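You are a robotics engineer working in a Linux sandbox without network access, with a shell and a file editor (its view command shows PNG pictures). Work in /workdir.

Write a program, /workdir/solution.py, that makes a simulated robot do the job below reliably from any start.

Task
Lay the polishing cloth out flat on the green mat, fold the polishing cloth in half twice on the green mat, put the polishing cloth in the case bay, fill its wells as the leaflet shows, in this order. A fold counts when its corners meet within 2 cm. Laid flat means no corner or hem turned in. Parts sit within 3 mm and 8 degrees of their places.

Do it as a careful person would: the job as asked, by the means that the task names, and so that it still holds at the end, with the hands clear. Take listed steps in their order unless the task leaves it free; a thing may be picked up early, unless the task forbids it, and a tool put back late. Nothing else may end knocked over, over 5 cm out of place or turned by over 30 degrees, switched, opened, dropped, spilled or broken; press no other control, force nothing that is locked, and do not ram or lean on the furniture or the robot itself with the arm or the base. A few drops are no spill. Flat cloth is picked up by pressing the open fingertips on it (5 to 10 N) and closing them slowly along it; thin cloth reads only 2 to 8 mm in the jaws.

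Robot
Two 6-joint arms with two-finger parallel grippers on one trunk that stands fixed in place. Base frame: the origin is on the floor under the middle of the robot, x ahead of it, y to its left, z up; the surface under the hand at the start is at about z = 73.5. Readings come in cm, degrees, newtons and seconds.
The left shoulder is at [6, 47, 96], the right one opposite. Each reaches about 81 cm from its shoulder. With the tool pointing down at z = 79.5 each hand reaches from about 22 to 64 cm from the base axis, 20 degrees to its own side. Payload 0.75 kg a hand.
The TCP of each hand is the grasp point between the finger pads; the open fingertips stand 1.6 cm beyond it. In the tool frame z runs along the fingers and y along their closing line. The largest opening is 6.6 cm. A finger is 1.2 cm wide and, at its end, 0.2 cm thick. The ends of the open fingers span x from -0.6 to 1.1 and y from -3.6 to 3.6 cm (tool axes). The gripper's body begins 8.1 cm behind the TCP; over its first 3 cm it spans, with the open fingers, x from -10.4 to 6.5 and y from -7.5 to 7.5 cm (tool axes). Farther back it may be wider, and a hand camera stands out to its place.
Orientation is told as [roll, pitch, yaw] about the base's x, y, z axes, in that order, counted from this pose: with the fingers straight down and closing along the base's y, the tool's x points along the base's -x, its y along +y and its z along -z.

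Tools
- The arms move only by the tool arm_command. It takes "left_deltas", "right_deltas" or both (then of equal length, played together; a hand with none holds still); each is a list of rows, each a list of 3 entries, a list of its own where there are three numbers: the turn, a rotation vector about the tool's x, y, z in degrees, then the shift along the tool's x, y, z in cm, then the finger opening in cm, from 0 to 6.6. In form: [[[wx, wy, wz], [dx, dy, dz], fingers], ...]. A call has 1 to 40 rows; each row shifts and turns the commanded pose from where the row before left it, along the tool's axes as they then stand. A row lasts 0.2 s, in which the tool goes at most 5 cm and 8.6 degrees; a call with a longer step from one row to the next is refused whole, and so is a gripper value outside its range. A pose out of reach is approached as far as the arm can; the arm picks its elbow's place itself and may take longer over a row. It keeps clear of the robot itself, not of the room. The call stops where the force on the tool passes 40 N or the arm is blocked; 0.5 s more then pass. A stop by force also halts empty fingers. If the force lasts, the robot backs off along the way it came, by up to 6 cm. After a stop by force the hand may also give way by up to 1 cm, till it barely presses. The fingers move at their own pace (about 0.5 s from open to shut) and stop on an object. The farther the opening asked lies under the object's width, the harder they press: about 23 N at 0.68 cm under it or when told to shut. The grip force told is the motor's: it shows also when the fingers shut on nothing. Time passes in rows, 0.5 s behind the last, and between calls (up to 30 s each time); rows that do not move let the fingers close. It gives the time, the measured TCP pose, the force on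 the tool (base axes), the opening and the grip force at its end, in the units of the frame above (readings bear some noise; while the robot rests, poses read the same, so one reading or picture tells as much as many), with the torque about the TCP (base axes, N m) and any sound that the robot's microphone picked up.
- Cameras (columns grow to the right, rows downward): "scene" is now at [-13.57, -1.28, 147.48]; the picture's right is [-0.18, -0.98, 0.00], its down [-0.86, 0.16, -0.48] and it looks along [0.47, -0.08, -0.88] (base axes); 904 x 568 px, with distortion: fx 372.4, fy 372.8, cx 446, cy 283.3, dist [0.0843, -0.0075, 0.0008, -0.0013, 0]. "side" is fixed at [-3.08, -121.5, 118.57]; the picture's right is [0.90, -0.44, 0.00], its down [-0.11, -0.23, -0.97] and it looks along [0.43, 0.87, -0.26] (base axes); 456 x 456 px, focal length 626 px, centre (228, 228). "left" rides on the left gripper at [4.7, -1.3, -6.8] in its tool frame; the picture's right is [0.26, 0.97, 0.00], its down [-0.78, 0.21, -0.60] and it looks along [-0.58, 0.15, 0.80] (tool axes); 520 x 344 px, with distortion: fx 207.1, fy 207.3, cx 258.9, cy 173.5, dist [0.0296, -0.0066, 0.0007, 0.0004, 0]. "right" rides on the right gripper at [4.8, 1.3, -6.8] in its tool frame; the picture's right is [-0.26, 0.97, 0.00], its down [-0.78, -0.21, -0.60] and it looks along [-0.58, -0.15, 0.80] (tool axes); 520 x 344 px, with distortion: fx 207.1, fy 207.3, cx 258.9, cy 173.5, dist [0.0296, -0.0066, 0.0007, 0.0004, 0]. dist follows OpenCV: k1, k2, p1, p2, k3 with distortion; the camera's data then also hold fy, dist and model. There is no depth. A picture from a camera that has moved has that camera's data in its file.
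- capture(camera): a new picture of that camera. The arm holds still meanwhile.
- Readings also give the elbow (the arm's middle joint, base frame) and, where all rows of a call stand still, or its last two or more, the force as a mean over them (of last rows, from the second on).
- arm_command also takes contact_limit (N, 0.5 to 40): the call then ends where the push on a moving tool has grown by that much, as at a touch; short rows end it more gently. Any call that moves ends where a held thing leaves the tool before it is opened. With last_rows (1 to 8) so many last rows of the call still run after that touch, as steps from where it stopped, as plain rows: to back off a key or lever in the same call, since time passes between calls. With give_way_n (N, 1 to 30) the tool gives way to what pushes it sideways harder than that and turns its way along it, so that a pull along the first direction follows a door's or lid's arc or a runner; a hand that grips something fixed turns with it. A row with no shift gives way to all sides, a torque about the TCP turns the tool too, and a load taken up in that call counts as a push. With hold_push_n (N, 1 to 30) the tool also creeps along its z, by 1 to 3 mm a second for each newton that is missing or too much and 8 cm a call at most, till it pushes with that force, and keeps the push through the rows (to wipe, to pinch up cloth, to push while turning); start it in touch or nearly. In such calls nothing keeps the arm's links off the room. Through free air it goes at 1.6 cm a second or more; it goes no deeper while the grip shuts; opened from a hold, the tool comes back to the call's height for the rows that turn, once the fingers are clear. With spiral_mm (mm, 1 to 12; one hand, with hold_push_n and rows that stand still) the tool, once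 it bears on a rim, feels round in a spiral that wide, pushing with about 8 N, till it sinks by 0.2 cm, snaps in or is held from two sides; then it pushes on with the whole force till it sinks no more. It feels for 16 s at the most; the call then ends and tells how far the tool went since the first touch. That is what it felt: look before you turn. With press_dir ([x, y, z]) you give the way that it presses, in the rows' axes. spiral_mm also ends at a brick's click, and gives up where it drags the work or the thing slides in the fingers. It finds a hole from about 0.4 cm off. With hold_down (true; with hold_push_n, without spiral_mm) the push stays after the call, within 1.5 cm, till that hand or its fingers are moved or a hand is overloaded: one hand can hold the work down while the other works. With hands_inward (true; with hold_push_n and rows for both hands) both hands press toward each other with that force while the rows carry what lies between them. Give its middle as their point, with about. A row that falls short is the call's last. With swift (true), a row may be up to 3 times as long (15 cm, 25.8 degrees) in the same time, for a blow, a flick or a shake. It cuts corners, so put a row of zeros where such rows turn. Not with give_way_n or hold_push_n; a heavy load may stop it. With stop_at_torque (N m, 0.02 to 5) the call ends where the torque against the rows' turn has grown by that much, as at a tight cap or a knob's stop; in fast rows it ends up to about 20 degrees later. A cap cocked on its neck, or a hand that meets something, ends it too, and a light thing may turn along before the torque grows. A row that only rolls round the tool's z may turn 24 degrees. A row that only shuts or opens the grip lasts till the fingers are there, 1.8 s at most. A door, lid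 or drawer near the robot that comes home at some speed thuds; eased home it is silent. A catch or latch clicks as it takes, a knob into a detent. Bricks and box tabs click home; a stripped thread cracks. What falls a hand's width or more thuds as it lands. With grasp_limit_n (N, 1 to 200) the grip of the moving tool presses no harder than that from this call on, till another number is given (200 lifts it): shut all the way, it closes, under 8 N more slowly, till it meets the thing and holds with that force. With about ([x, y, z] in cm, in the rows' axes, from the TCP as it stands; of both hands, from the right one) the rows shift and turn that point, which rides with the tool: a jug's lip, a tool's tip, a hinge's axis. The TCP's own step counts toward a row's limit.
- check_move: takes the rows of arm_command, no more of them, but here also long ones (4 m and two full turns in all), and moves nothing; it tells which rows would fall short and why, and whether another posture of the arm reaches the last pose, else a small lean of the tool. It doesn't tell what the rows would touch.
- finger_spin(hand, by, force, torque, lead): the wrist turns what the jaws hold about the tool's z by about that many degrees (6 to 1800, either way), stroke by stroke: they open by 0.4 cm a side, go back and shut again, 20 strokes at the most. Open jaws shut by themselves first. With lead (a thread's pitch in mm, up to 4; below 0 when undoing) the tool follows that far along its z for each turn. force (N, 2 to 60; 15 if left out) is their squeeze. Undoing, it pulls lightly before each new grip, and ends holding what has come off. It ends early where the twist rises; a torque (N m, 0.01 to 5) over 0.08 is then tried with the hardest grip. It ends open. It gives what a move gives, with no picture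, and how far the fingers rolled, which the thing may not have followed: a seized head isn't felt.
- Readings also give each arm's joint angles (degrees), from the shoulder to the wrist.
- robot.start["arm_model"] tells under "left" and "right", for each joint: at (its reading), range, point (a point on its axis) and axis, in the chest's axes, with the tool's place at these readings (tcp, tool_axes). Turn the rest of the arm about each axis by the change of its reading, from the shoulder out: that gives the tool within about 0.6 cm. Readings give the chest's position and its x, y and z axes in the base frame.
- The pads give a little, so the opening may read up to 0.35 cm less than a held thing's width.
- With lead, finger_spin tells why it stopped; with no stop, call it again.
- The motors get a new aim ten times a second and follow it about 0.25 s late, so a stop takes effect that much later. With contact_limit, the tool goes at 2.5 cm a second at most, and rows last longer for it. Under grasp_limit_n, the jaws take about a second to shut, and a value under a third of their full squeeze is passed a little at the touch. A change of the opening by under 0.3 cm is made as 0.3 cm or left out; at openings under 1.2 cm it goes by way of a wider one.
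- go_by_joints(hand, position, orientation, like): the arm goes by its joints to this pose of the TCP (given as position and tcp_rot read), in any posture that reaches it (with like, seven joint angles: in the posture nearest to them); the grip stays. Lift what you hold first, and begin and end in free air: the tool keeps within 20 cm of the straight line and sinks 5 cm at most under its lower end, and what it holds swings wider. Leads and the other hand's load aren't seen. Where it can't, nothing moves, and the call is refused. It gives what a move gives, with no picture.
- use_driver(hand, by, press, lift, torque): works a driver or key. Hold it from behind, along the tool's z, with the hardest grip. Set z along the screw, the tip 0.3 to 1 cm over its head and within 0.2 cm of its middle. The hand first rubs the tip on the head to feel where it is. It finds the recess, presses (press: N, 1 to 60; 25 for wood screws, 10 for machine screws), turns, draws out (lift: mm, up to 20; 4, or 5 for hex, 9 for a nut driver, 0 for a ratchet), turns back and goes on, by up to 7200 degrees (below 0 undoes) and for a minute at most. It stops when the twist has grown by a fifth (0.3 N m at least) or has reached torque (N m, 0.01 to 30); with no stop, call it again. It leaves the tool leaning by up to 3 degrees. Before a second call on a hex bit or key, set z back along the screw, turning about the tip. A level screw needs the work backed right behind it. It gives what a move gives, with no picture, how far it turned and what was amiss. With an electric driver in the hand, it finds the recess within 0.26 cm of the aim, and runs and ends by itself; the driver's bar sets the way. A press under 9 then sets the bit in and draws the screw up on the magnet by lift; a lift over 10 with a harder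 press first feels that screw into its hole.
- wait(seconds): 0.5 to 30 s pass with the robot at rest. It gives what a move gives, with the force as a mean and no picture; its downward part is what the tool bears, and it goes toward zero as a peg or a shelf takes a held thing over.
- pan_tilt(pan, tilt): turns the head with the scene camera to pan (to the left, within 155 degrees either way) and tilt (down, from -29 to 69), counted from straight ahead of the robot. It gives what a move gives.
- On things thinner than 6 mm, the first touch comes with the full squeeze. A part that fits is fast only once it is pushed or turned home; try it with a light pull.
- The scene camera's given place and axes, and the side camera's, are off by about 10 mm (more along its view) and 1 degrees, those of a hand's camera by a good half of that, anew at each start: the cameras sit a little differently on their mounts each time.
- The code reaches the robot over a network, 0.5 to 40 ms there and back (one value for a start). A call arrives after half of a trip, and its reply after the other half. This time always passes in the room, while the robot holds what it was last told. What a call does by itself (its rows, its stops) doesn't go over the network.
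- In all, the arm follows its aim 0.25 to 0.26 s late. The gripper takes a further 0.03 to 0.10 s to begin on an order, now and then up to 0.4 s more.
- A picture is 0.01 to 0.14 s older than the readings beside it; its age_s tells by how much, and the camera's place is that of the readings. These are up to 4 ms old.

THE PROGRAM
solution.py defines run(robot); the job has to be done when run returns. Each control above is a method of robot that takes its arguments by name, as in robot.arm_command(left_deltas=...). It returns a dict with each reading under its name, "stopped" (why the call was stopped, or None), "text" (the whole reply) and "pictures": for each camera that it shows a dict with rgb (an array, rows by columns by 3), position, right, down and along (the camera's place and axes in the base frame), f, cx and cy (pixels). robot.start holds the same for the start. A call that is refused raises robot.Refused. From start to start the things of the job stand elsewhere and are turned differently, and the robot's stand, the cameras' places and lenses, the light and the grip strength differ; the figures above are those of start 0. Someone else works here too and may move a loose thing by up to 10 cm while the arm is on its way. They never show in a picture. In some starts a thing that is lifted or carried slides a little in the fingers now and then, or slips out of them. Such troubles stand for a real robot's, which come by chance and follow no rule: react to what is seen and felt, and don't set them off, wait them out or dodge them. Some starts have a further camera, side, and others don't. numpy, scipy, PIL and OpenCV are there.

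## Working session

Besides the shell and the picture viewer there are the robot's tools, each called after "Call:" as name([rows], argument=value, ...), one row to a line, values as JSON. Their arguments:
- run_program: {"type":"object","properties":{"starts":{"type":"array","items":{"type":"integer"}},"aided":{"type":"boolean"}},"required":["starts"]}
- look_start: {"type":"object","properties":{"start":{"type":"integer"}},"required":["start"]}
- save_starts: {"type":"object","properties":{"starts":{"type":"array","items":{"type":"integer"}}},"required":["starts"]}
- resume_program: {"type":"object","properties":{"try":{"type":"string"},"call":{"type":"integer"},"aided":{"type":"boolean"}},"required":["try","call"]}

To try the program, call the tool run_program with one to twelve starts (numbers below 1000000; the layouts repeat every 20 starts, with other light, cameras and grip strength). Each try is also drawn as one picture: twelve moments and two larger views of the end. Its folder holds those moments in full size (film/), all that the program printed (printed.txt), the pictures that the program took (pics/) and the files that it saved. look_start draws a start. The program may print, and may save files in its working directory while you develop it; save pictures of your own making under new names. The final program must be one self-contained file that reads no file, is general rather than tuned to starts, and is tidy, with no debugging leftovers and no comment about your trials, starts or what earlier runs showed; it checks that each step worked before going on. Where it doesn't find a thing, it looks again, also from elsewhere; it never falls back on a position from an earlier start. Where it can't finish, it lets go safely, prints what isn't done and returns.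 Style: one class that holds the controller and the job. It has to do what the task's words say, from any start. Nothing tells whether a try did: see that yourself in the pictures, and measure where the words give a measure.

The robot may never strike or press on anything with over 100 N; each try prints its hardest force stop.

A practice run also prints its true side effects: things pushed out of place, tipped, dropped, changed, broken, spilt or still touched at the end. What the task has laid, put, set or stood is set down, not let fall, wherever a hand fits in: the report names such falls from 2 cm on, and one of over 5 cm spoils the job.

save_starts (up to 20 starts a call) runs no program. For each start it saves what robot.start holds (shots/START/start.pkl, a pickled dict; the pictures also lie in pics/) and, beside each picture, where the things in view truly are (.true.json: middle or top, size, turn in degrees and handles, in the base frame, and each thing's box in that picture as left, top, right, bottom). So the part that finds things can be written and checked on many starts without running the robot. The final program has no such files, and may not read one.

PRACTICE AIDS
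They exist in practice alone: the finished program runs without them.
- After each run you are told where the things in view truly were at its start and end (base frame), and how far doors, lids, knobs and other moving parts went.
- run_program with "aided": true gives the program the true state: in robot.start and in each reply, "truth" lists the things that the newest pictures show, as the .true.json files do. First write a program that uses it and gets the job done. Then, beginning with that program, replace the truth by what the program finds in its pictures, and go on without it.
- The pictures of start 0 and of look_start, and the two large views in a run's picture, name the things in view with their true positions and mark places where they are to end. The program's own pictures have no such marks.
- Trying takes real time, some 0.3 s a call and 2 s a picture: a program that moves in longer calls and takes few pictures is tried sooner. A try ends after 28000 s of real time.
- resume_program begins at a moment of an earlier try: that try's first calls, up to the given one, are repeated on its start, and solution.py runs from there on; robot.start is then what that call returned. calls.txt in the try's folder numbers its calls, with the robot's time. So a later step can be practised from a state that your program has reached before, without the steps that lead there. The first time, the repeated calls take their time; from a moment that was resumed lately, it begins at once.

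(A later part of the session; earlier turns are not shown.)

```bash
cd /workdir; cat src/40_cloth_hand.py src/50_fold.py
```

```text
    # ----------------------------------------------------- handling the cloth

    def surface(self, point):
        return MAT_Z if np.abs((point - self.mat) @ self.mat_axes)[:2].max() < MAT / 2 else TABLE_Z

    def corner_spot(self, hand, corner, inset, skew=0):
        """Where and how to pinch a corner with level fingertips, best across its middle line; or None."""
        point = corner["tip"] + toward(corner["yaw"]) * inset
        point = at_height(point, self.surface(point))
        out = self.bearing(hand, point)
        options = []
        for change in range(-180, 180, 10):
            yaw = corner["yaw"] + skew + change
            if abs(wrap(yaw - out)) > 130:
                continue
            way = np.sign(np.cos(np.radians(yaw - out)))
            for lean in range(0, 39 if way > 0 else 31, 2):
                if self.reaches(hand, point - UP * 1.2, tool_axes(yaw, lean * way)):
                    if self.clearance(point, tool_axes(yaw, lean * way)) > 0.8:
                        options.append((lean / 2 + abs(wrap(change, 180)) + abs(wrap(yaw - out)) / 20, yaw, lean * way))
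                    break
        return (point, tool_axes(*min(options)[1:])) if options else None

    def press(self, points):
        """Sink the fingertips from just over {hand: point} till they press on it."""
        free = {h: self.reading[h + "_ft_force"][2] for h in points}
        steps = {h: np.clip(0.45 * (norm((points[h] - self.shoulder[h])[:2]) / 50) ** 2, 0.18, 0.45) for h in points}
        sunk = dict.fromkeys(points, 0)
        while steps:
            before, way = {h: self.pose(h)[0] - points[h] for h in steps}, {}
            for h, off in before.items():
                step = steps[h] * (1.6 if off[2] > 0.9 and self.reading[h + "_ft_force"][2] - free[h] < 5 else 1)
                sunk[h] += step
                way[h] = (self.aim(h)[0] - UP * step - at_height(off, 0) * 0.6 * (off[2] > 0.6), self.aim(h)[1], None)
            self.play(self.route([way]))
            for h, off in before.items():
                push, height = self.reading[h + "_ft_force"][2] - free[h], self.pose(h)[0][2] - points[h][2]
                stalled = off[2] - height < steps[h] / 2
                if push > (9 if stalled else 14) + 7 * (height > 0.55) or sunk[h] > 2.8:
                    del steps[h]

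    def touch_down(self, spots):
        """Bring the fingertips down on {hand: (point, axes)} and press them on."""
        sinking, free = dict(spots), None
        for height in (3.2, 2.4, 1.8, 1.3):
            self.steer({h: (point + UP * height, axes) for h, (point, axes) in sinking.items()})
            free = free or {h: self.reading[h + "_ft_force"][2] for h in spots}
            sinking = {h: spot for h, spot in sinking.items() if self.reading[h + "_ft_force"][2] - free[h] < 16}
            if not sinking:
                return
        self.press({h: point for h, (point, _) in sinking.items()})

    def slide(self, goals):
        """Slide the pressing fingertips over the table to {hand: point}."""
        starts = {h: (self.pose(h)[0], *self.aim(h)) for h in goals}
        ways = {h: at_height(goals[h] - starts[h][0], 0) for h in goals}
        log = []
        for _ in range(30):
            rests = {h: at_height(goals[h] - self.pose(h)[0], 0) for h in goals}
            rests = {h: rest for h, rest in rests.items() if rest @ unit(ways[h]) > 0.15}
            log.append("/".join("%.1f,%.0f" % (norm(rest), self.reading[h + "_ft_force"][2]) for h, rest in rests.items()))
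            if not rests:
                break
            most = max(map(norm, rests.values()))
            share, way = np.clip(0.7, 0.3 / most, 3 / most), {}
            for h, rest in rests.items():
                start, aimed, axes = starts[h]
                gone = at_height(self.pose(h)[0] - start, 0)
                drift = gone - unit(ways[h]) * (gone @ unit(ways[h]))
                point = at_height(self.aim(h)[0] + rest * share - drift * 0.5, self.pose(h)[0][2] + aimed[2] - start[2])
                way[h] = (point, axes, None)
            if not self.play(self.route([way], 1)):
                break
        self.trace("slid " + " ".join(log), goals)

    def lift_off(self, *hands):
        """Take the sideways push off the pressing fingertips, then lift them."""
        ends = {h: (self.pose(h)[0], *self.aim(h)) for h in hands}
        self.play(self.route([{h: (at_height(end, aimed[2]), axes, None) for h, (end, aimed, axes) in ends.items()},
                              {h: (end + UP * 3.5, axes, None) for h, (end, _, axes) in ends.items()}], 0.9))

    def peek(self, tag):
        pass

    def holds_cloth(self, hand):
        return self.opening[hand] == 0 and self.reading[hand + "_opening"] > 0.02

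    def pinch(self, spots):
        """Press the open fingers on {hand: (point, axes)}, shut them and lift a little; True if all hold."""
        self.touch_down(spots)
        self.trace("down off %s" % [(self.pose(h)[0] - spots[h][0]).round(2) for h in spots], [])
        self.peek("down")
        self.grip({h: [0, 0] for h in spots})
        self.play(self.route([{h: (point + UP * 2.6, axes, 0) for h, (point, axes) in spots.items()}], 0.8))
        self.grip({h: [0] for h in spots})
        self.trace("pinch", spots)
        return all(self.holds_cloth(h) for h in spots)

    def take_corners(self, corners, inset=1.1):
        """Pinch {hand: corner} and lift them a little; False if one cannot be had."""
        corners, doubts = dict(corners), {h: self.own_doubt(corners[h]) for h in corners}
        for more, skew in ((0, 0), (0.3, 0), (0.5, 40), (0.8, -40)):
            spots = {h: self.corner_spot(h, corners[h], inset + more, skew) for h in corners if not self.holds_cloth(h)}
            if None in spots.values():
                return False
            self.approach({h: (point + UP * 4.5, axes) for h, (point, axes) in spots.items()}, OPEN)
            for h in spots:
                corners[h] = self.corner_from_hand(h, corners[h])
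                spots[h] = corners[h] and self.corner_spot(h, corners[h], inset + more, skew)
                if spots[h] is None:
                    return False
                self.grip_turn[h] = yaw_of(spots[h][1]) - corners[h]["yaw"]
                self.grip_doubt[h] = min(self.own_doubt(corners[h]), doubts[h])
            self.approach({h: (point + UP * 4, axes) for h, (point, axes) in spots.items()}, 4.6 + 2 * more)
            self.pinch(spots)
            if all(self.holds_cloth(h) for h in corners):
                return True
        return False

    def held_station(self, hand, point, inward, least=0):
        """The station at which the held corner's middle line points inward, as far as the wrist turns."""
        yaw, out = self.station(hand)[1], self.bearing(hand, point)
        return point, np.clip(yaw + wrap(inward + self.grip_turn[hand] - yaw), out - 140, out + 140), least

    def let_go(self, *hands, opening=5.5):
        """Open the fingers and lift them off the cloth."""
        self.let_go_at = [(self.pose(h)[0], self.grip_doubt[h]) for h in hands if self.holds_cloth(h)]
        self.grip({h: np.minimum([2, 4, 5.5, 5.5], opening) for h in hands})
        self.play(self.route([{h: (self.aim(h)[0] + UP * 6, self.aim(h)[1], None) for h in hands}], 1.7))

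    def put_down(self):
        """Lower whatever the hands still hold of the cloth, and let go."""
        holding = [h for h in HANDS if self.holds_cloth(h)]
        if len(holding) == 1 and self.pose(holding[0])[0][2] > MAT_Z + 6:
            self.park(*(h for h in HANDS if h not in holding))
            self.drag(holding[0])
        for _ in range(2):
            if any(self.pose(h)[0][2] > MAT_Z + 2 for h in holding):
                points = {h: self.aim(h)[0] for h in holding}
                self.carry([{h: (vec(min(p[0], self.mat[0]), p[1], MAT_Z + 1), self.station(h)[1], 0)
                             for h, p in points.items()}], 1.5)
        if holding:
            self.let_go(*holding)

    def hand_gap(self):
        return norm(self.pose("left")[0] - self.pose("right")[0])

    def draw_taut(self, stations_at, span, most, lag):
        """Part the hands till the cloth between them holds them back by lag; gives the span that it allows."""
        while (span < most and self.carry([stations_at(span)], 1) and span - self.hand_gap() < lag
               and all(self.holds_cloth(h) for h in HANDS)):
            span += 0.7 if span - self.hand_gap() > lag - 0.7 or 26 < span < 33 else 1.3
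        return self.hand_gap() - 0.3

    def trace(self, tag, hands):
        pass

    # --------------------------------------------------------------- folding

    def level_spot(self, hand, point, yaw, least=0, skew=0, margin=2.4):
        """A pose on the mat with level fingertips, or None.

        It leans along its yaw as the reach needs, and turns up to skew away from the shoulder where that helps.
        """
        options = []
        for change in np.arange(0, skew + 1, 10):
            turned = yaw + change * np.sign(wrap(self.bearing(hand, point) - yaw))
            for lean in range(least, 43, 2):
                spot = at_height(point, MAT_Z + 0.1 + 0.49 * np.sin(np.radians(lean))), tool_axes(turned, lean)
                if self.reaches(hand, spot[0] - UP * 1.2, spot[1], margin):
                    if self.clearance(*spot, 4.8) > 0.6:
                        options.append((lean + change, spot))
                    break
        return min(options, key=lambda option: option[0])[1] if options else None

    def look_placed(self, hand):
        """A hand's picture, with the arm's error learnt anew from the mat's edges in it."""
        camera = self.look(hand)
        change, seen = self.fit_camera(camera, self.mat_edges(), (12, 5, 2), vec(0.5, 0.5, 0.4, 1.5, 1.5, 1.5))
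        if np.sort(seen.reshape(4, -1).sum(1))[1] >= 5:
            self.note_arm_error(hand, camera["read"], self.pose_behind(self.moved(camera, change)))
        return self.mounted(camera, self.true_pose(hand, *camera["read"]))

    def edge_middle(self, camera, middle, inward, slack_ahead=0.5):
        """The middle of a full-length edge of the cloth, as this camera shows it near middle; or None.

        What the edge lacks of its length lies in waves; slack_ahead is their share beyond the middle.
        """
        outline = self.cloth_outline(camera)
        if outline is None:
            return None
        along = np.cross(UP, inward)
        along *= np.sign(along[0])
        u, v = ((outline[0][outline[1]] - middle) @ axis for axis in (along, inward))
        near = v[(abs(u) < 3) & (abs(v) < 3)]
        if len(near) < 8:
            return None
        v = v - np.median(near)
        ends = [u[(abs(u - end * CLOTH / 2) < 3) & (v > 1.2) & (v < 4.5)] for end in (1, -1)]
        if min(len(end) for end in ends) < 6:
            return None
        far, close = (np.median(end) for end in ends)
        self.trace("edge %.2f" % (far - close), [])
        slack = max(0, CLOTH + 0.2 - (far - close))
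        return middle + along * ((far + close) / 2 + slack * (slack_ahead - 0.5)) + inward * np.median(near)

    def ridge_stations(self, centre, across, span, height, least=0):
        """Both hands facing each other on a ridge that runs from right to left with the heading across."""
        return {h: self.held_station(h, at_height(centre + toward(across) * SIDE[h] * span / 2, MAT_Z + height),
                                     across + 90 + 90 * SIDE[h], least) for h in HANDS}

    def edge_near(self, camera, point, inward):
        """The point moved along inward onto the cloth's edge, as this camera shows it; or None."""
        outline = self.cloth_outline(camera, point)
        if outline is None:
            return None
        u, v = ((outline[0][outline[1]] - point) @ axis for axis in (np.cross(UP, inward), inward))
        near = v[(abs(u) < 3) & (abs(v) < 2.5)]
        return point + inward * np.median(near) if len(near) >= 8 else None

    def ridge_path(self, end, across, span, way, least):
        """The stations that hang a doubled cloth up by its ridge, swing it out and lay it, the ridge at end."""
        return [self.ridge_stations(end - toward(way) * back, across, span, height, least)
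                for back, height in ((13, 17), (19, 15.5), (11, 8.3), (5, 3.5), (0, 1.2))]

    def strip_spots(self, hem, fold):
        """Where the hands take the once folded cloth: the left one on the lower hem, the right one near the fold."""
        across = heading(hem - fold)
        left = self.level_spot("left", hem + toward(across) * (0.58 - self.OVERLAP), across, 0, 0, 1.7)
        options = []
        for skew in (0, 10, 20, 30, 45) if left else ():
            for least in range(18, 43, 4):
                right = self.level_spot("right", fold + toward(across) * 1.5, across + skew, least, 0, 1.7)
                if right:
                    cost = skew + lean_of(right[1]) / 2 + 12 * max(0, 3 - self.hands_apart(left, right))
                    options.append((cost, {"left": left, "right": right}))
        return min(options, key=lambda option: option[0])[1] if options else None

    OVERLAP, ALPHA, MARGIN, SHIFT = 0.55, 0, 1.0, 0

    def fold_once(self, sight):
        """Lift the flat cloth by the middles of its side hems and lay it down doubled; True if it was laid.

        The upper half is left a little short, so that the lower hem can be pinched for the second fold.
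        """
        middles = {h: (self.box_corner(sight, 45 * SIDE[h])["tip"] + self.box_corner(sight, 135 * SIDE[h])["tip"]) / 2
                   for h in HANDS}
        across = unit(middles["left"] - middles["right"])
        inward = {h: -across * SIDE[h] for h in HANDS}
        self.approach({h: (p + UP * 14, self.leaning(h, p + UP * 14, heading(inward[h]))) for h, p in middles.items()}, OPEN)
        spots = {}
        for h in HANDS:
            middle = self.edge_middle(self.look_placed(h), middles[h], inward[h], 0.8)
            middle = (middles[h] if middle is None else middle) + np.cross(across, UP) * self.MARGIN / 2
            spots[h] = self.level_spot(h, middle + inward[h] * 1.2, heading(inward[h]) - self.ALPHA, 0, 30)
            if spots[h] is None:
                return False
            self.grip_turn[h] = 0
        for _ in range(3):
            empty = {h: spots[h] for h in HANDS if not self.holds_cloth(h)}
            self.approach({h: (point + UP * 4, axes) for h, (point, axes) in empty.items()}, 4.8)
            if self.pinch(empty):
                break
        else:
            return False
        span, centre = self.hand_gap(), (spots["left"][0] + spots["right"][0]) / 2

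        def path(end, span):
            stations = self.ridge_path(end, 90, span, 180, 20)
            return stations[:-1] + [self.ridge_stations(end, 90, span, 1.0)]

        def cost(end):
            spots = self.strip_spots(end + vec(13.8, 0, 0), end - vec(1.4, 0, 0))
            if spots is None:
                return 200
            effort = lean_of(spots["left"][1]) + lean_of(spots["right"][1]) / 2 + abs(yaw_of(spots["right"][1]))
            off = abs(end[1] - self.mat[1])
            return effort + off + max(0, off - 3) * 8 + 40 * max(0, 1 - self.room_along(path(end, span + 0.5)))

        end = min((vec(max(self.mat[0] - 16.6, 32), self.mat[1] + y, MAT_Z) for y in (-3.6, -3, -2, -1, 0, 1, 2, 3, 3.6)), key=cost)
        self.trace("strip at %s cost %.0f" % (end - self.mat, cost(end)), [])
        if not self.carry([self.ridge_stations(centre, heading(across), span, z) for z in (8, 17)] + path(end, span)[:1], 1.7):
            return False
        span = self.draw_taut(lambda span: path(end, span)[0], span, span + 6, 1.9)
        if not (all(self.holds_cloth(h) for h in HANDS) and self.carry(path(end, span)[1:], 3.5)):
            return False
        self.trace("laid", HANDS)
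        self.let_go(*HANDS)
        return True

    def take_strip(self, sight):
        """Pinch the once folded cloth across its middle; True if both hands hold it."""
        hem, fold = ((self.box_corner(sight, way)["tip"] + self.box_corner(sight, -way)["tip"]) / 2 for way in (45, 135))
        across = unit(hem - fold)
        spots = self.strip_spots(hem, fold)
        if spots is None:
            return False

        def hover(height, back=0):
            return {h: (point + UP * height - across * back, axes) for h, (point, axes) in spots.items()}

        self.approach(hover(13, 5), OPEN)
        seen = {h: self.edge_middle(self.look_placed(h), point, -across * SIDE[h]) for h, point in zip(HANDS, (hem, fold))}
        self.trace("scene %s %s seen %s" % (hem - self.mat, fold - self.mat, [p if p is None else p - self.mat for p in seen.values()]), [])
        hem, fold = (point if seen[h] is None else seen[h] for h, point in zip(HANDS, (hem, fold)))
        spots = self.strip_spots(hem, fold) or spots
        self.play(self.route([{h: pose + (self.WIDE[h],) for h, pose in hover(4).items()}, {"left": (None, None, None)}], 3))
        hem, fold = self.edge_near(self.look("left"), hem, across), self.edge_near(self.look("right"), fold, across)
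        shift = np.cross(UP, across) * self.SHIFT
        spots = None if hem is None or fold is None else self.strip_spots(hem + shift, fold + shift)
        if spots is None:
            return False
        self.trace("hem %s fold %s width %.2f" % (hem - self.mat, fold - self.mat, (hem - fold) @ across), [])
        self.across = heading(across)
        return self.pinch(spots)

    WIDE = {"left": 4.6, "right": 3.8}

    def fold_again(self, sight):
        """Lift the once folded cloth across its middle and lay it down with the new fold toward the case."""
        if not self.take_strip(sight):
            return False
        held = {h: self.aim(h) for h in HANDS}
        middle = (held["left"][0] + held["right"][0]) / 2
        self.trace("apart %.1f" % self.hands_apart(held["left"], held["right"]), HANDS)

        def poses(centre, across, z):
            rotation, way = turn(UP * (across - self.across)), {}
            for h, (point, axes) in held.items():
                point = at_height(centre + rotation @ (point - middle), MAT_Z + z)
                rolled = (turn(toward(across) * roll) @ rotation @ axes for roll in sorted(range(-45, 46, 3), key=abs))
                way[h] = (point, next((axes for axes in rolled if self.reaches(h, point, axes, 1.7)), None), None)
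            return way

        def path(end, across):
            return [poses(middle, self.across, z) for z in (8, 16)] + [
                poses(end + toward(across + 90) * back, across, z) for back, z in ((13, 17), (19, 15.5), (11, 8.3), (5, 3.5), (0, 1.3))]

        def cost(place):
            end, across = place
            square = np.array([end + toward(across) * side + toward(across + 90) * back for side in (-8, 8) for back in (-0.5, 15.2)])
            if np.abs((square - self.mat) @ self.mat_axes)[:, :2].max() > MAT / 2 - 0.2:
                return np.inf
            ways = path(end, across)
            if any(way[h][1] is None for way in ways for h in HANDS):
                return np.inf
            room = min(self.clearance(*way[h][:2], 3) for way in ways[-2:] for h in HANDS)
            return abs(across) / 10 + lean_of(ways[-1]["left"][1]) / 4 - (end - self.mat) @ vec(0.4, 0.1, 0) + 40 * max(0, 1 - room)

        places = [(self.on_mat(x, y), across) for x in np.arange(-9, 1, 1.5) for y in range(-14, 3, 2) for across in (0, 15, 30, 45)]
        end, across = min(places, key=cost)
        self.trace("square at %s %d cost %.0f" % (end - self.mat, across, cost((end, across))), [])
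        ways = path(end, across)
        self.across = across
        if not self.play(self.route(ways[:2], 1.5)):
            return False
        self.peek('hung')
        if not (self.play(self.route(ways[2:3], 2)) and self.play(self.route(ways[3:], 3))):
            return False
        self.trace("laid", HANDS)
        self.peek('laid')
        self.let_go(*HANDS, opening=2)
        self.fold_heading = across - 90
        return True

    def stow_cloth(self, sight):
        """Pinch the folded cloth's last fold and draw it over the case's rim into the bay."""
        if not (self.survey() and self.place_by_case()):
            return False
        hand, bay = "right", self.in_case(*BAY[:2])
        case_error = self.arm_errors[hand][-1]
        ends = [self.box_corner(sight, self.fold_heading + way)["tip"] for way in (45, -45)]
        middle, yaw = (ends[0] + ends[1]) / 2, heading(ends[0] - ends[1])
        inward = toward(yaw + 90)
        spot = self.level_spot(hand, middle + inward * 0.7, yaw, 0, 10)
        if spot is None:
            return False
        self.approach({hand: (middle + UP * 7, spot[1])}, OPEN)
        for bite in (2.0, 2.4, 2.8):
            middle = self.edge_near(self.look_placed(hand), middle, inward)
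            spot = None if middle is None else self.level_spot(hand, middle + inward * (bite - 0.6) / 2, yaw, 0, 10)
            if spot is None:
                return False
            self.approach({hand: (spot[0] + UP * 4.5, spot[1])}, bite + 0.6)
            if self.pinch({hand: spot}):
                break
            self.approach({hand: (middle + UP * 7, spot[1])}, OPEN)
        else:
            return False
        self.grip_turn[hand] = yaw_of(spot[1]) - heading(inward)
        self.arm_errors[hand].append(case_error)
        tail, stations = middle + inward * 11, []
        for x, y, z in ((4.5, 14, 4.5), (3.5, 7, 4.5), (1.8, 0, 4.5), (1.2, -4, 3), (1, -6.8, 2)):
            point = at_height(bay + vec(x, y, 0), MAT_Z + z)
            while self.leaning(hand, point - UP, None) is None or lean_of(self.leaning(hand, point - UP, None)) > 40:
                point = point - toward(self.bearing(hand, point)) * 0.5
            tail = point + unit(at_height(tail - point, 0)) * 11
            stations.append({hand: self.held_station(hand, point, heading(tail - point))})
        if not self.carry(stations, 1.5):
            return False
        self.steer({hand: (point, self.aim(hand)[1])})
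        self.trace("laid", [hand])
        self.let_go(hand, opening=3)
        return True
```

```bash
cd /workdir; cat src/20_cams.py src/30_cloth_sight.py src/45_flat.py
```

```text
    # --------------------------------------------------------------- cameras

    @staticmethod
    def camera_of(picture):
        u, _, v = np.linalg.svd(np.array([picture["right"], picture["down"], picture["along"]], float).T)
        lens = np.array([[picture["f"], 0, picture["cx"]], [0, picture.get("fy", picture["f"]), picture["cy"]],
                         [0, 0, 1.0]])
        return {"at": np.array(picture["position"], float), "axes": u @ v, "lens": lens,
                "dist": np.array(picture.get("dist", np.zeros(5)), float),
                "rgb": np.asarray(picture["rgb"], np.float32)}

    @staticmethod
    def moved(camera, change):
        return dict(camera, at=camera["at"] + change[:3], axes=turn(change[3:6]) @ camera["axes"])

    @staticmethod
    def project(camera, points):
        local = (points - camera["at"]) @ camera["axes"]
        depth = np.maximum(local[..., 2], 1e-3)
        x, y = local[..., 0] / depth, local[..., 1] / depth
        k1, k2, p1, p2 = camera["dist"][:4]
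        r2 = np.minimum(x * x + y * y, 4)
        scale = 1 + k1 * r2 + k2 * r2 * r2
        plane = np.stack([x * scale + 2 * p1 * x * y + p2 * (r2 + 2 * x * x),
                          y * scale + 2 * p2 * x * y + p1 * (r2 + 2 * y * y)], -1)
        return plane * np.diag(camera["lens"])[:2] + camera["lens"][:2, 2]

    @staticmethod
    def on_plane(camera, pixels, z):
        flat = cv2.undistortPoints(np.array(pixels, float).reshape(-1, 1, 2), camera["lens"], camera["dist"])
        rays = np.c_[flat[:, 0], np.ones(len(flat))] @ camera["axes"].T
        return camera["at"] + rays * ((z - camera["at"][2]) / rays[:, 2])[:, None]

    @staticmethod
    def sample(image, pixels):
        pixels = np.clip(pixels, -9, 9999).astype(np.float32)
        return cv2.remap(image, pixels[..., 0], pixels[..., 1], cv2.INTER_LINEAR, borderValue=0)

    @staticmethod
    def chroma(rgb):
        """Log ratios of red and of blue to green."""
        log = np.log(rgb + 4)
        return log[..., 0] - log[..., 1], log[..., 2] - log[..., 1]

    def look(self, name):
        """A new picture with the best known pose of its camera."""
        camera = self.camera_of(self.robot.capture(camera=name)["pictures"][name])
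        camera["rgb"] *= self.gains[name].astype(np.float32)
        camera["name"] = name
        if name == "scene":
            return self.moved(camera, self.head_error)
        offset, axes = self.told_mount[name]
        tool = camera["axes"] @ axes.T
        camera["read"] = (camera["at"] - tool @ offset, tool)
        return self.mounted(camera, self.true_pose(name, *camera["read"]))

    def mounted(self, camera, pose):
        offset, axes = self.mount[camera["name"]]
        return dict(camera, at=pose[0] + pose[1] @ offset, axes=pose[1] @ axes)

    def pose_behind(self, camera):
        """The pose of the hand that carries this camera."""
        offset, axes = self.mount[camera["name"]]
        tool = camera["axes"] @ axes.T
        return camera["at"] - tool @ offset, tool

    def edge_hits(self, camera, points, outward, width, strength):
        """Search across model edges, width pixels to each side.

        strength(inside, outside) rates the colours on both sides of a place.
        Gives the best pixels, the edges' normals in the picture and the ratings.
        """
        pixels = self.project(camera, points)
        normals = unit(self.project(camera, points + outward * 1e-2) - pixels)
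        steps = np.arange(-width - 2, width + 2.01, 0.25)
        lines = pixels[:, None] + normals[:, None] * steps[None, :, None]
        colours = self.sample(cv2.GaussianBlur(camera["rgb"], (0, 0), 0.7), lines)
        rating = strength(colours[:, :-16], colours[:, 16:]) * (colours.sum(-1).min(1) > 0)[:, None]
        peak = rating * np.abs(colours[:, 11:-5] - colours[:, 5:-11]).sum(-1)
        rows, best = np.arange(len(points)), peak.argmax(1)
        return lines[rows, best + 8], normals, rating[rows, best]

    def fit_camera(self, camera, edges, widths, spread):
        """Correct a camera's pose on known edges: a list of (points, along, outward, strength).

        spread tells how far each of the six numbers may be off, 0 for none.
        Gives the change, and for each point whether it was seen in its place.
        """
        points, along = (np.concatenate([edge[i] for edge in edges]) for i in (0, 1))
        change, seen = np.zeros(6), np.zeros(len(points), bool)
        for width in widths:
            guess = self.moved(camera, change)
            found = [self.edge_hits(guess, p, out, width, strength) for p, _, out, strength in edges]
            hits, _, rating = (np.concatenate(column) for column in zip(*found))
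            good = rating > 0
            if good.sum() < 12:
                return change, np.zeros(len(points), bool)
            tangent = unit(self.project(guess, points + along * 1e-2) - self.project(guess, points))
            across = tangent[:, ::-1] * vec(1, -1)

            def misses(x):
                return ((self.project(self.moved(camera, x), points) - hits) * across).sum(1)

            def costs(x, scale):
                off = misses(x * spread)[good] / max(scale, 0.5)
                return np.r_[np.sign(off) * np.sqrt(np.log1p(off ** 2)), x / 2]

            for scale in (width / 3, width / 8):
                change = spread * least_squares(costs, change / np.maximum(spread, 1e-9), args=(scale,), max_nfev=15).x
            seen = good & (np.abs(misses(change)) < 1.2)
        return change, seen

    # ----------------------------------------------------------- calibration

    @staticmethod
    def finger_edges(opening):
        """Points on the fingertips' outline as the hand's camera sees it, with tangents and normals."""
        points, along, outward = [], [], []
        for side in (1, -1):
            front, back = vec(0.486, opening / 2, 0), vec(-0.486, opening / 2 - 0.01, -0.02)
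            rim = front + vec(0, 0.19, 0)
            for a, b, out in ((front, back, vec(0, -1, 0)), (rim, rim + vec(0.62, 1.27, -3), vec(1, 0, 0.2)),
                              (back, back + vec(-1.09, 0.31, -3), vec(-0.3, -1, 0))):
                mirror = vec(1, side, 1)
                points += [(a + (b - a) * f) * mirror for f in np.linspace(0.15, 0.85, 8)]
                along += [(b - a) * mirror] * 8
                outward += [out * mirror] * 8
        return np.array(points), np.array(along), np.array(outward)

    def calibrate_mount(self, camera):
        """Find where a hand's camera sits from its view of the open fingers."""
        hand = camera["name"]
        view = dict(camera, at=self.told_mount[hand][0], axes=self.told_mount[hand][1])
        points, along, outward = self.finger_edges(self.reading[hand + "_opening"])
        normals = unit(self.project(view, points + outward * 1e-2) - self.project(view, points))
        light = cv2.GaussianBlur(np.log(view["rgb"][..., 1] + 25), (0, 0), 2)
        axis = np.arange(-2.2, 2.21, 0.17)
        shifts = np.stack(np.meshgrid(axis, axis, axis), -1).reshape(-1, 3)
        pixels = self.project(view, points[None] - shifts[:, None])
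        contrast = self.sample(light, pixels + 3 * normals) - self.sample(light, pixels - 3 * normals)
        view["at"] = view["at"] + shifts[np.clip(contrast, 0, 0.6).mean(1).argmax()]

        def brighter(inside, outside):
            return 1.0 * (outside[..., 1] > 1.25 * inside[..., 1] + 4)

        change, seen = self.fit_camera(view, [(points, along, outward, brighter)], (6, 3, 2),
                                       vec(1, 1, 1, 0.2, 0.2, 0.2))
        if seen.mean() < 0.7:
            return False
        view = self.moved(view, change)
        self.mount[hand] = (view["at"], view["axes"])
        return True

    def on_mat(self, x, y, z=MAT_Z):
        return at_height(self.mat + self.mat_axes @ vec(x, y, 0), z)

    def mat_edges(self):
        def green_to_wood(inside, outside):
            red, blue = self.chroma(outside)
            return 1.0 * ((self.chroma(inside)[0] < -0.22) & (inside[..., 1] > 35) & (red > -0.14) & (red < 0.26)
                          & (blue < -0.06) & (outside[..., 0] > 1.35 * inside[..., 0]))

        edges = []
        for angle in (0, 90, 180, 270):
            out, along = self.mat_axes @ toward(angle), self.mat_axes @ toward(angle + 90)
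            points = self.mat + out * MAT / 2 + along * np.linspace(-17.5, 17.5, 30)[:, None]
            edges.append((points, np.tile(along, (30, 1)), np.tile(out, (30, 1)), green_to_wood))
        return edges

    def fit_to_mat(self, camera, widths, spread):
        """The change that puts the camera right by the mat's edges, or None if too few show."""
        change, seen = self.fit_camera(camera, self.mat_edges(), widths, spread)
        sides = np.sort(seen.reshape(4, -1).sum(1))
        return change if sides[1] >= 7 and sides.sum() >= 45 else None

    def balance_colours(self, camera):
        """Set a camera's gains so that the mat has its known colour."""
        grid = np.array([[self.on_mat(x, y) for x in range(-16, 17, 2)] for y in range(-16, 17, 2)])
        colours = self.sample(camera["rgb"], self.project(camera, grid)).reshape(-1, 3)
        colours = colours[(self.chroma(colours)[0] < -0.25) & (colours[:, 1] > 55)]
        if len(colours) > 30:
            gains = vec(71, 114, 94) / np.median(colours, 0)
            self.gains[camera["name"]] = self.gains[camera["name"]] * gains / gains[1]

    def find_mat(self, camera):
        red, _ = self.chroma(cv2.GaussianBlur(camera["rgb"], (0, 0), 1.2))
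        green = (red < -0.27) & (camera["rgb"][..., 1] > camera["rgb"][..., 2]) & (camera["rgb"][..., 1] > 45)
        green = cv2.morphologyEx(green.astype(np.uint8), cv2.MORPH_OPEN, np.ones((3, 3), np.uint8))
        outlines = cv2.findContours(green, cv2.RETR_EXTERNAL, cv2.CHAIN_APPROX_NONE)[0]
        for outline in sorted(outlines, key=cv2.contourArea, reverse=True)[:3]:
            points = self.on_plane(camera, outline[:, 0], MAT_Z)[:, :2].astype(np.float32)
            centre, size, angle = cv2.minAreaRect(points)
            if max(abs(s - MAT) for s in size) < 4:
                self.mat, self.mat_axes = at_height(centre, MAT_Z), turn(UP * wrap(angle, 90))
                return True
        return False

    def calibrate_head(self):
        """Find the mat and set the scene camera right by it."""
        for pan, tilt in ((0, 48), (15, 44), (-15, 52)):
            self.reading = self.robot.pan_tilt(pan=pan, tilt=tilt)
            camera = self.look("scene")
            if self.find_mat(camera):
                change = self.fit_to_mat(camera, (6, 3, 2), vec(1, 1, 1, 0.7, 0.7, 1.5))
                if change is not None:
                    self.head_error = change
                    self.balance_colours(self.moved(camera, change))
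                    return True
        return False

    def calibrate_arm(self, hand):
        """Look at the mat from two places to learn the camera's mount and the arm's error."""
        side = SIDE[hand]
        mounted = False
        for x, y, z, yaw in ((-12, 9, 25, -30), (3, 15, 25, -90), (-13, 12, 20, -60), (-8, 14, 30, -45)):
            point = self.on_mat(x, y * side, TABLE_Z + z)
            axes = self.leaning(hand, point, yaw * side)
            if axes is None:
                continue
            self.move(hand, point, axes, OPEN, 4.8, rest=2)
            camera = self.look(hand)
            mounted = mounted or self.calibrate_mount(camera)
            camera = self.mounted(camera, self.true_pose(hand, *camera["read"]))
            change = self.fit_to_mat(camera, (26, 12, 5, 2), vec(1, 1, 0.7, 3, 3, 3)) if mounted else None
            if change is not None:
                camera = self.moved(camera, change)
                self.note_arm_error(hand, camera["read"], self.pose_behind(camera))
                if len(self.arm_errors[hand]) == 1:
                    self.balance_colours(camera)
                else:
                    break
        self.park(hand)
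        return bool(self.arm_errors[hand])


    # ------------------------------------------------------ seeing the cloth

    def behind_fingers(self, camera):
        """The pixels of a hand's picture that its fingers cover."""
        point, axes = self.pose_behind(camera)
        gap = self.reading[camera["name"] + "_opening"] / 2
        shape = np.array([[x, gap + y, z] for xs, ys, z in (((-0.6, 0.6), (-0.1, 0.3), 0.1), ((-2.4, 1.7), (0, 2.4), -5))
                          for x in xs for y in ys])
        covered = np.zeros(camera["rgb"].shape[:2], np.uint8)
        for side in (1, -1):
            pixels = self.project(camera, point + (shape * vec(1, side, 1)) @ axes.T)
            cv2.fillConvexPoly(covered, cv2.convexHull(np.clip(pixels, -999, 1999).astype(np.int32)), 1)
        return covered

    def cloth_outline(self, camera, centre=None, z=MAT_Z + 0.1):
        """The cloth's outline from above, anticlockwise in steps of 0.2, and which of it is in plain view.

        With a centre, only the part near it. None if no cloth shows.
        """
        if centre is None:
            cell, (x, y) = 0.125, np.meshgrid(np.arange(-30, 32, 0.125), np.arange(-24, 52, 0.125))
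        else:
            middle = (centre - self.mat) @ self.mat_axes
            cell, (x, y) = 0.06, np.meshgrid(*(middle[i] + np.arange(-11, 11, 0.06) for i in (0, 1)))
        ground = np.stack([x, y, np.full_like(x, z - MAT_Z)], -1) @ self.mat_axes.T + self.mat
        pixels = self.project(camera, ground)
        rgb = cv2.GaussianBlur(self.sample(camera["rgb"], pixels), (0, 0), 1)
        plain = 1 - (self.behind_fingers(camera) if camera["name"] in HANDS else 0 * camera["rgb"][..., 0])
        plain = (self.sample(plain.astype(np.float32), pixels) > 0.99).astype(np.uint8)
        red, blue = self.chroma(rgb)
        over_mat = np.maximum(abs(x), abs(y)) < MAT / 2 - 0.6
        mask = np.where(over_mat, (red > 0.06) & (rgb[..., 0] > 35), (red > 0.29) & (red - blue > 0.62)) & plain
        mask = cv2.morphologyEx(mask, cv2.MORPH_CLOSE, np.ones((5, 5), np.uint8))
        outlines = cv2.findContours(mask, cv2.RETR_EXTERNAL, cv2.CHAIN_APPROX_NONE)[0]
        outline = max(outlines, key=cv2.contourArea, default=None)
        if outline is None or cv2.contourArea(outline) * cell ** 2 < (60 if centre is None else 6):
            return None
        if cv2.contourArea(outline, oriented=True) < 0:
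            outline = outline[::-1]
        cells = outline[:, 0, 1], outline[:, 0, 0]
        plain = cv2.erode(plain, np.ones((7, 7), np.uint8), borderValue=0)[cells]
        points = sum(np.roll(ground[cells], shift, 0) for shift in (-2, -1, 0, 1, 2)) / 5
        length = np.r_[0, np.cumsum(norm(np.roll(points, -1, 0) - points))]
        stations = np.arange(0, length[-1], 0.2)
        points = np.stack([np.interp(stations, length[:-1], points[:, i]) for i in range(3)], -1)
        return points, np.interp(stations, length[:-1], plain) > 0.9

    @staticmethod
    def corners_of(outline):
        """The outline's corners: tip, inward heading, angle, blunt (tip to outline) and both straight runs."""
        points, plain = outline
        ahead, behind = (unit(np.roll(points, shift, 0) - points) for shift in (-12, 12))
        sharp = np.where(np.cross(ahead, behind)[:, 2] > 0, (ahead * behind).sum(1), -1)
        peaks = sharp >= np.max([np.roll(sharp, shift) for shift in range(-10, 11)], 0)
        corners = []
        for i in np.flatnonzero(peaks & (sharp > -0.75) & plain):
            lines = []
            for way in (1, -1):
                run = (i + way * np.arange(4, 160)) % len(points)
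                near = points[run[:15]][plain[run[:15]]]
                if len(near) < 7:
                    break
                along = np.linalg.svd(near - near.mean(0))[2][0]
                along = along * np.sign(along @ (near[-1] - near[0]))
                off = np.abs(np.cross(along, points[run] - near.mean(0))[:, 2])
                bent = np.flatnonzero(off > 0.25 + 0.016 * np.arange(len(run)))
                lines.append((near.mean(0), along, 0.2 * (4 + (bent[0] if len(bent) else len(run)))))
            if len(lines) < 2 or abs(np.cross(lines[0][1], lines[1][1])[2]) < 0.3:
                continue
            (a, u, run_ahead), (b, v, run_behind) = lines
            tip = a + u * np.cross(b - a, v)[2] / np.cross(u, v)[2]
            blunt = norm(points - tip).min()
            corners.append({"tip": tip if blunt < 0.8 else points[i], "yaw": heading(u + v), "blunt": blunt,
                            "angle": np.degrees(np.arccos(u @ v)), "runs": (run_ahead, run_behind)})
        return corners

    @staticmethod
    def corner_doubt(corner):
        """How unlike a true corner of the cloth this is; under 1 it is a good one."""
        return (abs(corner["angle"] - 88) / 25 + max(0, corner["blunt"] - 0.3) / 0.4
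                + max(0, 6 - min(corner["runs"])) / 4 + max(0, 12 - max(corner["runs"])) / 20)

    def see_cloth(self):
        """The cloth's outline, corners (the best first), area and enclosing box; None if it does not show."""
        self.park()
        outline = self.cloth_outline(self.look("scene"))
        if outline is None:
            return None
        flat = outline[0][:, :2].astype(np.float32)
        box = cv2.minAreaRect(flat)
        return {"outline": outline[0], "corners": sorted(self.corners_of(outline), key=self.corner_doubt),
                "area": cv2.contourArea(flat), "sides": sorted(box[1]),
                "box": np.array([at_height(p, MAT_Z) for p in cv2.boxPoints(box)])}

    def box_corner(self, sight, way):
        """The cloth's corner that lies farthest along the heading way; its doubt is high if it is amiss."""
        ideal = max(sight["box"], key=lambda p: p @ toward(way))
        corner = min(sight["corners"], key=lambda c: norm(c["tip"] - ideal), default=None)
        if corner is None or norm(corner["tip"] - ideal) > 4:
            return {"tip": ideal, "yaw": way + 180, "blunt": 4, "angle": 90, "runs": (0, 0)}
        return corner

    def overhang(self, sight):
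        return np.abs((sight["outline"] - self.mat) @ self.mat_axes)[:, :2].max() - MAT / 2

    def corner_from_hand(self, hand, corner):
        """The same corner as the hand's camera shows it, or None."""
        outline = self.cloth_outline(self.look_placed(hand), corner["tip"])

        def unlike(other):
            return norm(other["tip"] - corner["tip"]) / 3 + abs(wrap(other["yaw"] - corner["yaw"])) / 60

        best = min(self.corners_of(outline) if outline else [], key=unlike, default=None)
        return best if best and unlike(best) < 1.3 else None

    # ----------------------------------------------------- laying it out flat

    def is_flat(self, sight, doubt=1.3):
        corners = [self.box_corner(sight, way) for way in (45, 135, 225, 315)]
        return (sight["area"] > 826 and self.overhang(sight) < 0.4 and abs(wrap(corners[0]["yaw"] + 135)) < 25
                and max(map(self.corner_doubt, corners)) < doubt)

    def held_doubts(self, corner):
        """The doubts with which this corner was taken, if a hand has just let go of it."""
        return [doubt for point, doubt in self.let_go_at if norm((corner["tip"] - point)[:2]) < 3.2]

    def own_doubt(self, corner):
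        """Like corner_doubt, but a good corner stays trusted however the fingers have bent it."""
        return min([self.corner_doubt(corner)] + [max(doubt, 0.9) for doubt in self.held_doubts(corner)])

    def hem_to_take(self, sight):
        """The two corners that look most like the ends of one hem: (cost, corners, the way to lay it); or None.

        Only fresh, sure corners are laid toward the robot; else the free corners are laid there, within reach.
        """
        corners = [c for c in sight["corners"] if self.own_doubt(c) < 4.5]
        within = {h: [c for c in corners if self.corner_spot(h, c, 1.1)] for h in HANDS}
        options = []
        for left in within["left"]:
            for right in within["right"]:
                hem = left["tip"] - right["tip"]
                if norm(hem) < 18 or abs(wrap(heading(hem) - 90)) > 75:
                    continue
                line = right["tip"] + hem * np.linspace(0.1, 0.9, 9)[:, None]
                astray = norm(line[:, None] - sight["outline"]).min(1).max()
                cost = (self.own_doubt(left) + self.own_doubt(right) + astray / 2 + max(0, 27 - norm(hem)) / 3
                        + 3 * (norm(hem) > CLOTH + 1.5))
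                again = bool(self.held_doubts(left) and self.held_doubts(right))
                ahead = np.cross(hem, sight["outline"].mean(0) - right["tip"])[2] < 0
                way = 1 if ahead and cost < 2.2 and not again else -1
                options.append((cost + again * (0.5 if ahead else 3) - 0.7 * ahead, {"left": left, "right": right}, way))
        return min(options, key=lambda option: option[0], default=None)

    def drawing_goal(self):
        return vec(np.clip(self.mat[0] - 13, 34, 39), np.clip(self.mat[1] - 12, -5, 4), MAT_Z)

    def drag(self, hand):
        """Bring the held corner down at the drawing goal, so that the cloth trails behind it."""
        goal = self.drawing_goal()
        back = heading(self.aim(hand)[0] - goal)
        self.carry([{hand: self.held_station(hand, at_height(goal + toward(back) * gap, z), back)}
                    for gap, z in ((6, MAT_Z + 3), (2.5, MAT_Z + 0.8), (0, MAT_Z + 0.3))])
        self.trace("dragged", [hand])

    def draw_out(self, sight):
        """Draw the cloth across the mat by one corner, which straightens the hems that meet there."""
        goal = self.drawing_goal()

        def cost(option):
            hand, c = option
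            return (self.own_doubt(c) + abs(wrap(heading(c["tip"] - goal) - c["yaw"])) / 100
                    + (c["tip"][0] - goal[0]) / 30 + (hand == "right") + 2 * (norm(c["tip"] - goal) < 6))

        options = [(h, c) for c in sight["corners"] for h in HANDS if self.corner_spot(h, c, 1.1)]
        for hand, corner in sorted(options, key=cost)[:3]:
            self.trace("draw out %s" % (corner["tip"] - self.mat), [])
            if self.take_corners({hand: corner}):
                start, yaw, _ = self.station(hand)
                if hand == "right" or norm(start - goal) < 20 or abs(wrap(heading(start - goal) - corner["yaw"])) > 100:
                    top = vec(goal[0] + 10, goal[1] + (30 if hand == "left" else 10), MAT_Z + 30)
                    self.carry([{hand: (start + UP * 6, yaw, 0)}, {hand: (top, yaw, 30)}])
                self.drag(hand)
                return
            self.park(hand)

    def hem_stations(self, x, y, height, span, way, least=0):
        """Both hands on a hem that lies across at x, with the cloth toward way (1 ahead, -1 behind)."""
        return {h: self.held_station(h, vec(x, y + SIDE[h] * span / 2, MAT_Z + height), -SIDE[h] * (90 - 45 * way),
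                                     least) for h in HANDS}

    def laying_line(self):
        """The y at which to lay the cloth: within reach of both hands, its corners clear of the parts."""
        def cost(y):
            corner = {"tip": vec(self.mat[0] - 15.5, y - 15.5, MAT_Z), "yaw": 45}
            spot = self.corner_spot("right", corner, 1.1)
            return abs(y - 3) + (50 if spot is None else abs(wrap(yaw_of(spot[1]) - 45, 180)) / 5)

        return min(self.mat[1] + np.arange(-2, 2.6, 0.5), key=cost)

    def laying_path(self, span, way):
        """The stations that swing the hanging cloth's lower hem out and draw the rest flat behind it; or None."""
        y, height = self.laying_line() + max(0, span - CLOTH) / 2, CLOTH + 2.5
        start, end, run = (self.mat[0] + 15, self.mat[0] - self.END, 12) if way > 0 else (self.mat[0] - 20, self.mat[0] + 11, 9)
        short = way * np.arange(0, 15, 0.5)
        end = next((x for x in end + short if self.ways_along([self.hem_stations(x, y, 0.3, span, way)] * 2)), end)
        for start in start - short:
            farthest = self.ways_along([self.hem_stations(start, y, height, span, way)] * 2)
            if farthest:
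                lean = max(25, *(lean_of(axes) for _, axes, _ in farthest[0].values()))
                path = [self.hem_stations(start - way * run, y, height, span, way, lean)]
                path += [self.hem_stations(start + (end - start) * part, y, z, span, way, lean * (1 - part))
                         for part, z in ((0, height), (0.8, 6), (0.93, 1.5), (1, 0.3))]
                if self.ways_along(path, 1) and self.ways_along(path, 4.6):
                    return path
        return None

    END, RELEASE = 16, 0

    def lay_out(self, corners, way):
        """Hang the cloth from two corners and lay it down toward way."""
        path = self.take_corners(corners) and self.laying_path(CLOTH - 1, way)
        if not path:
            return
        x, y, _ = (path[0]["left"][0] + path[0]["right"][0]) / 2
        lifted = {h: (point + UP * 4, yaw, lean) for h, (point, yaw, lean) in zip(HANDS, map(self.station, HANDS))}
        gap = min(self.hand_gap() - 0.5, 25.5)
        if not (self.carry([lifted, self.hem_stations(x, y, CLOTH - 7, min(gap, 24), way, 25)], 3.5)
                and self.carry([self.hem_stations(x, y, CLOTH + 3, gap, way, 25)], 1.4)):
            return
        span = self.draw_taut(lambda span: self.hem_stations(x, y, CLOTH + 3, span, way, 25), gap + 1, 44, 3.1)
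        self.trace("hang %.1f way %d" % (span, way), HANDS)
        if not all(self.holds_cloth(h) for h in HANDS):
            return
        path = self.laying_path(span + 0.8, way)
        if path and self.carry(path[:1], 1):
            self.carry(path[1:], 4.6)
        self.trace("laid", HANDS)
        if all(self.holds_cloth(h) and self.pose(h)[0][2] < MAT_Z + 3 for h in HANDS):
            if way > 0 and self.RELEASE:
                self.smooth_corners()
            else:
                self.let_go(*HANDS)

    def smooth_corners(self):
        """Let go of the near corners by pressing them on the mat and stroking them out."""
        self.press({h: at_height(self.pose(h)[0], MAT_Z) for h in HANDS})
        self.trace("pressed", HANDS)
        self.let_go_at = [(self.pose(h)[0], self.grip_doubt[h]) for h in HANDS]
        self.grip({h: [1, 1.6, 2.2] + ([3, 4, 4.6] if self.RELEASE == 1 else []) for h in HANDS})
        if self.RELEASE >= 2:
            way = {h: (self.aim(h)[0] + toward(135 * SIDE[h]) * (3, 5)[self.RELEASE - 2], self.aim(h)[1], 3) for h in HANDS}
            self.play(self.route([way], 0.5))
            self.trace("stroked", HANDS)
        self.play(self.route([{h: (self.pose(h)[0] + UP * 6, self.aim(h)[1], None) for h in HANDS}], 1.7))

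    def lay_flat(self):
        """Lay the cloth out till it is seen to lie flat on the mat; gives that sight, or None."""
        drawn, last = False, None
        for attempt in range(14):
            sight = self.see_cloth()
            if sight is None:
                return None
            if self.is_flat(sight, 1.3 if attempt < 6 else 2.2):
                return sight
            hem = self.hem_to_take(sight)
            unmoved, last = last is not None and norm(sight["box"] - last["box"]).max() < 0.4, sight
            self.trace("hem %s" % (hem and (round(hem[0], 1), hem[2]),), [])
            drawn = hem is None or hem[0] > (9 if drawn else 5 if attempt else 2.5) or unmoved and not drawn
            if drawn:
                self.draw_out(sight)
            else:
                self.lay_out(*hem[1:])
            self.put_down()
        return None
```

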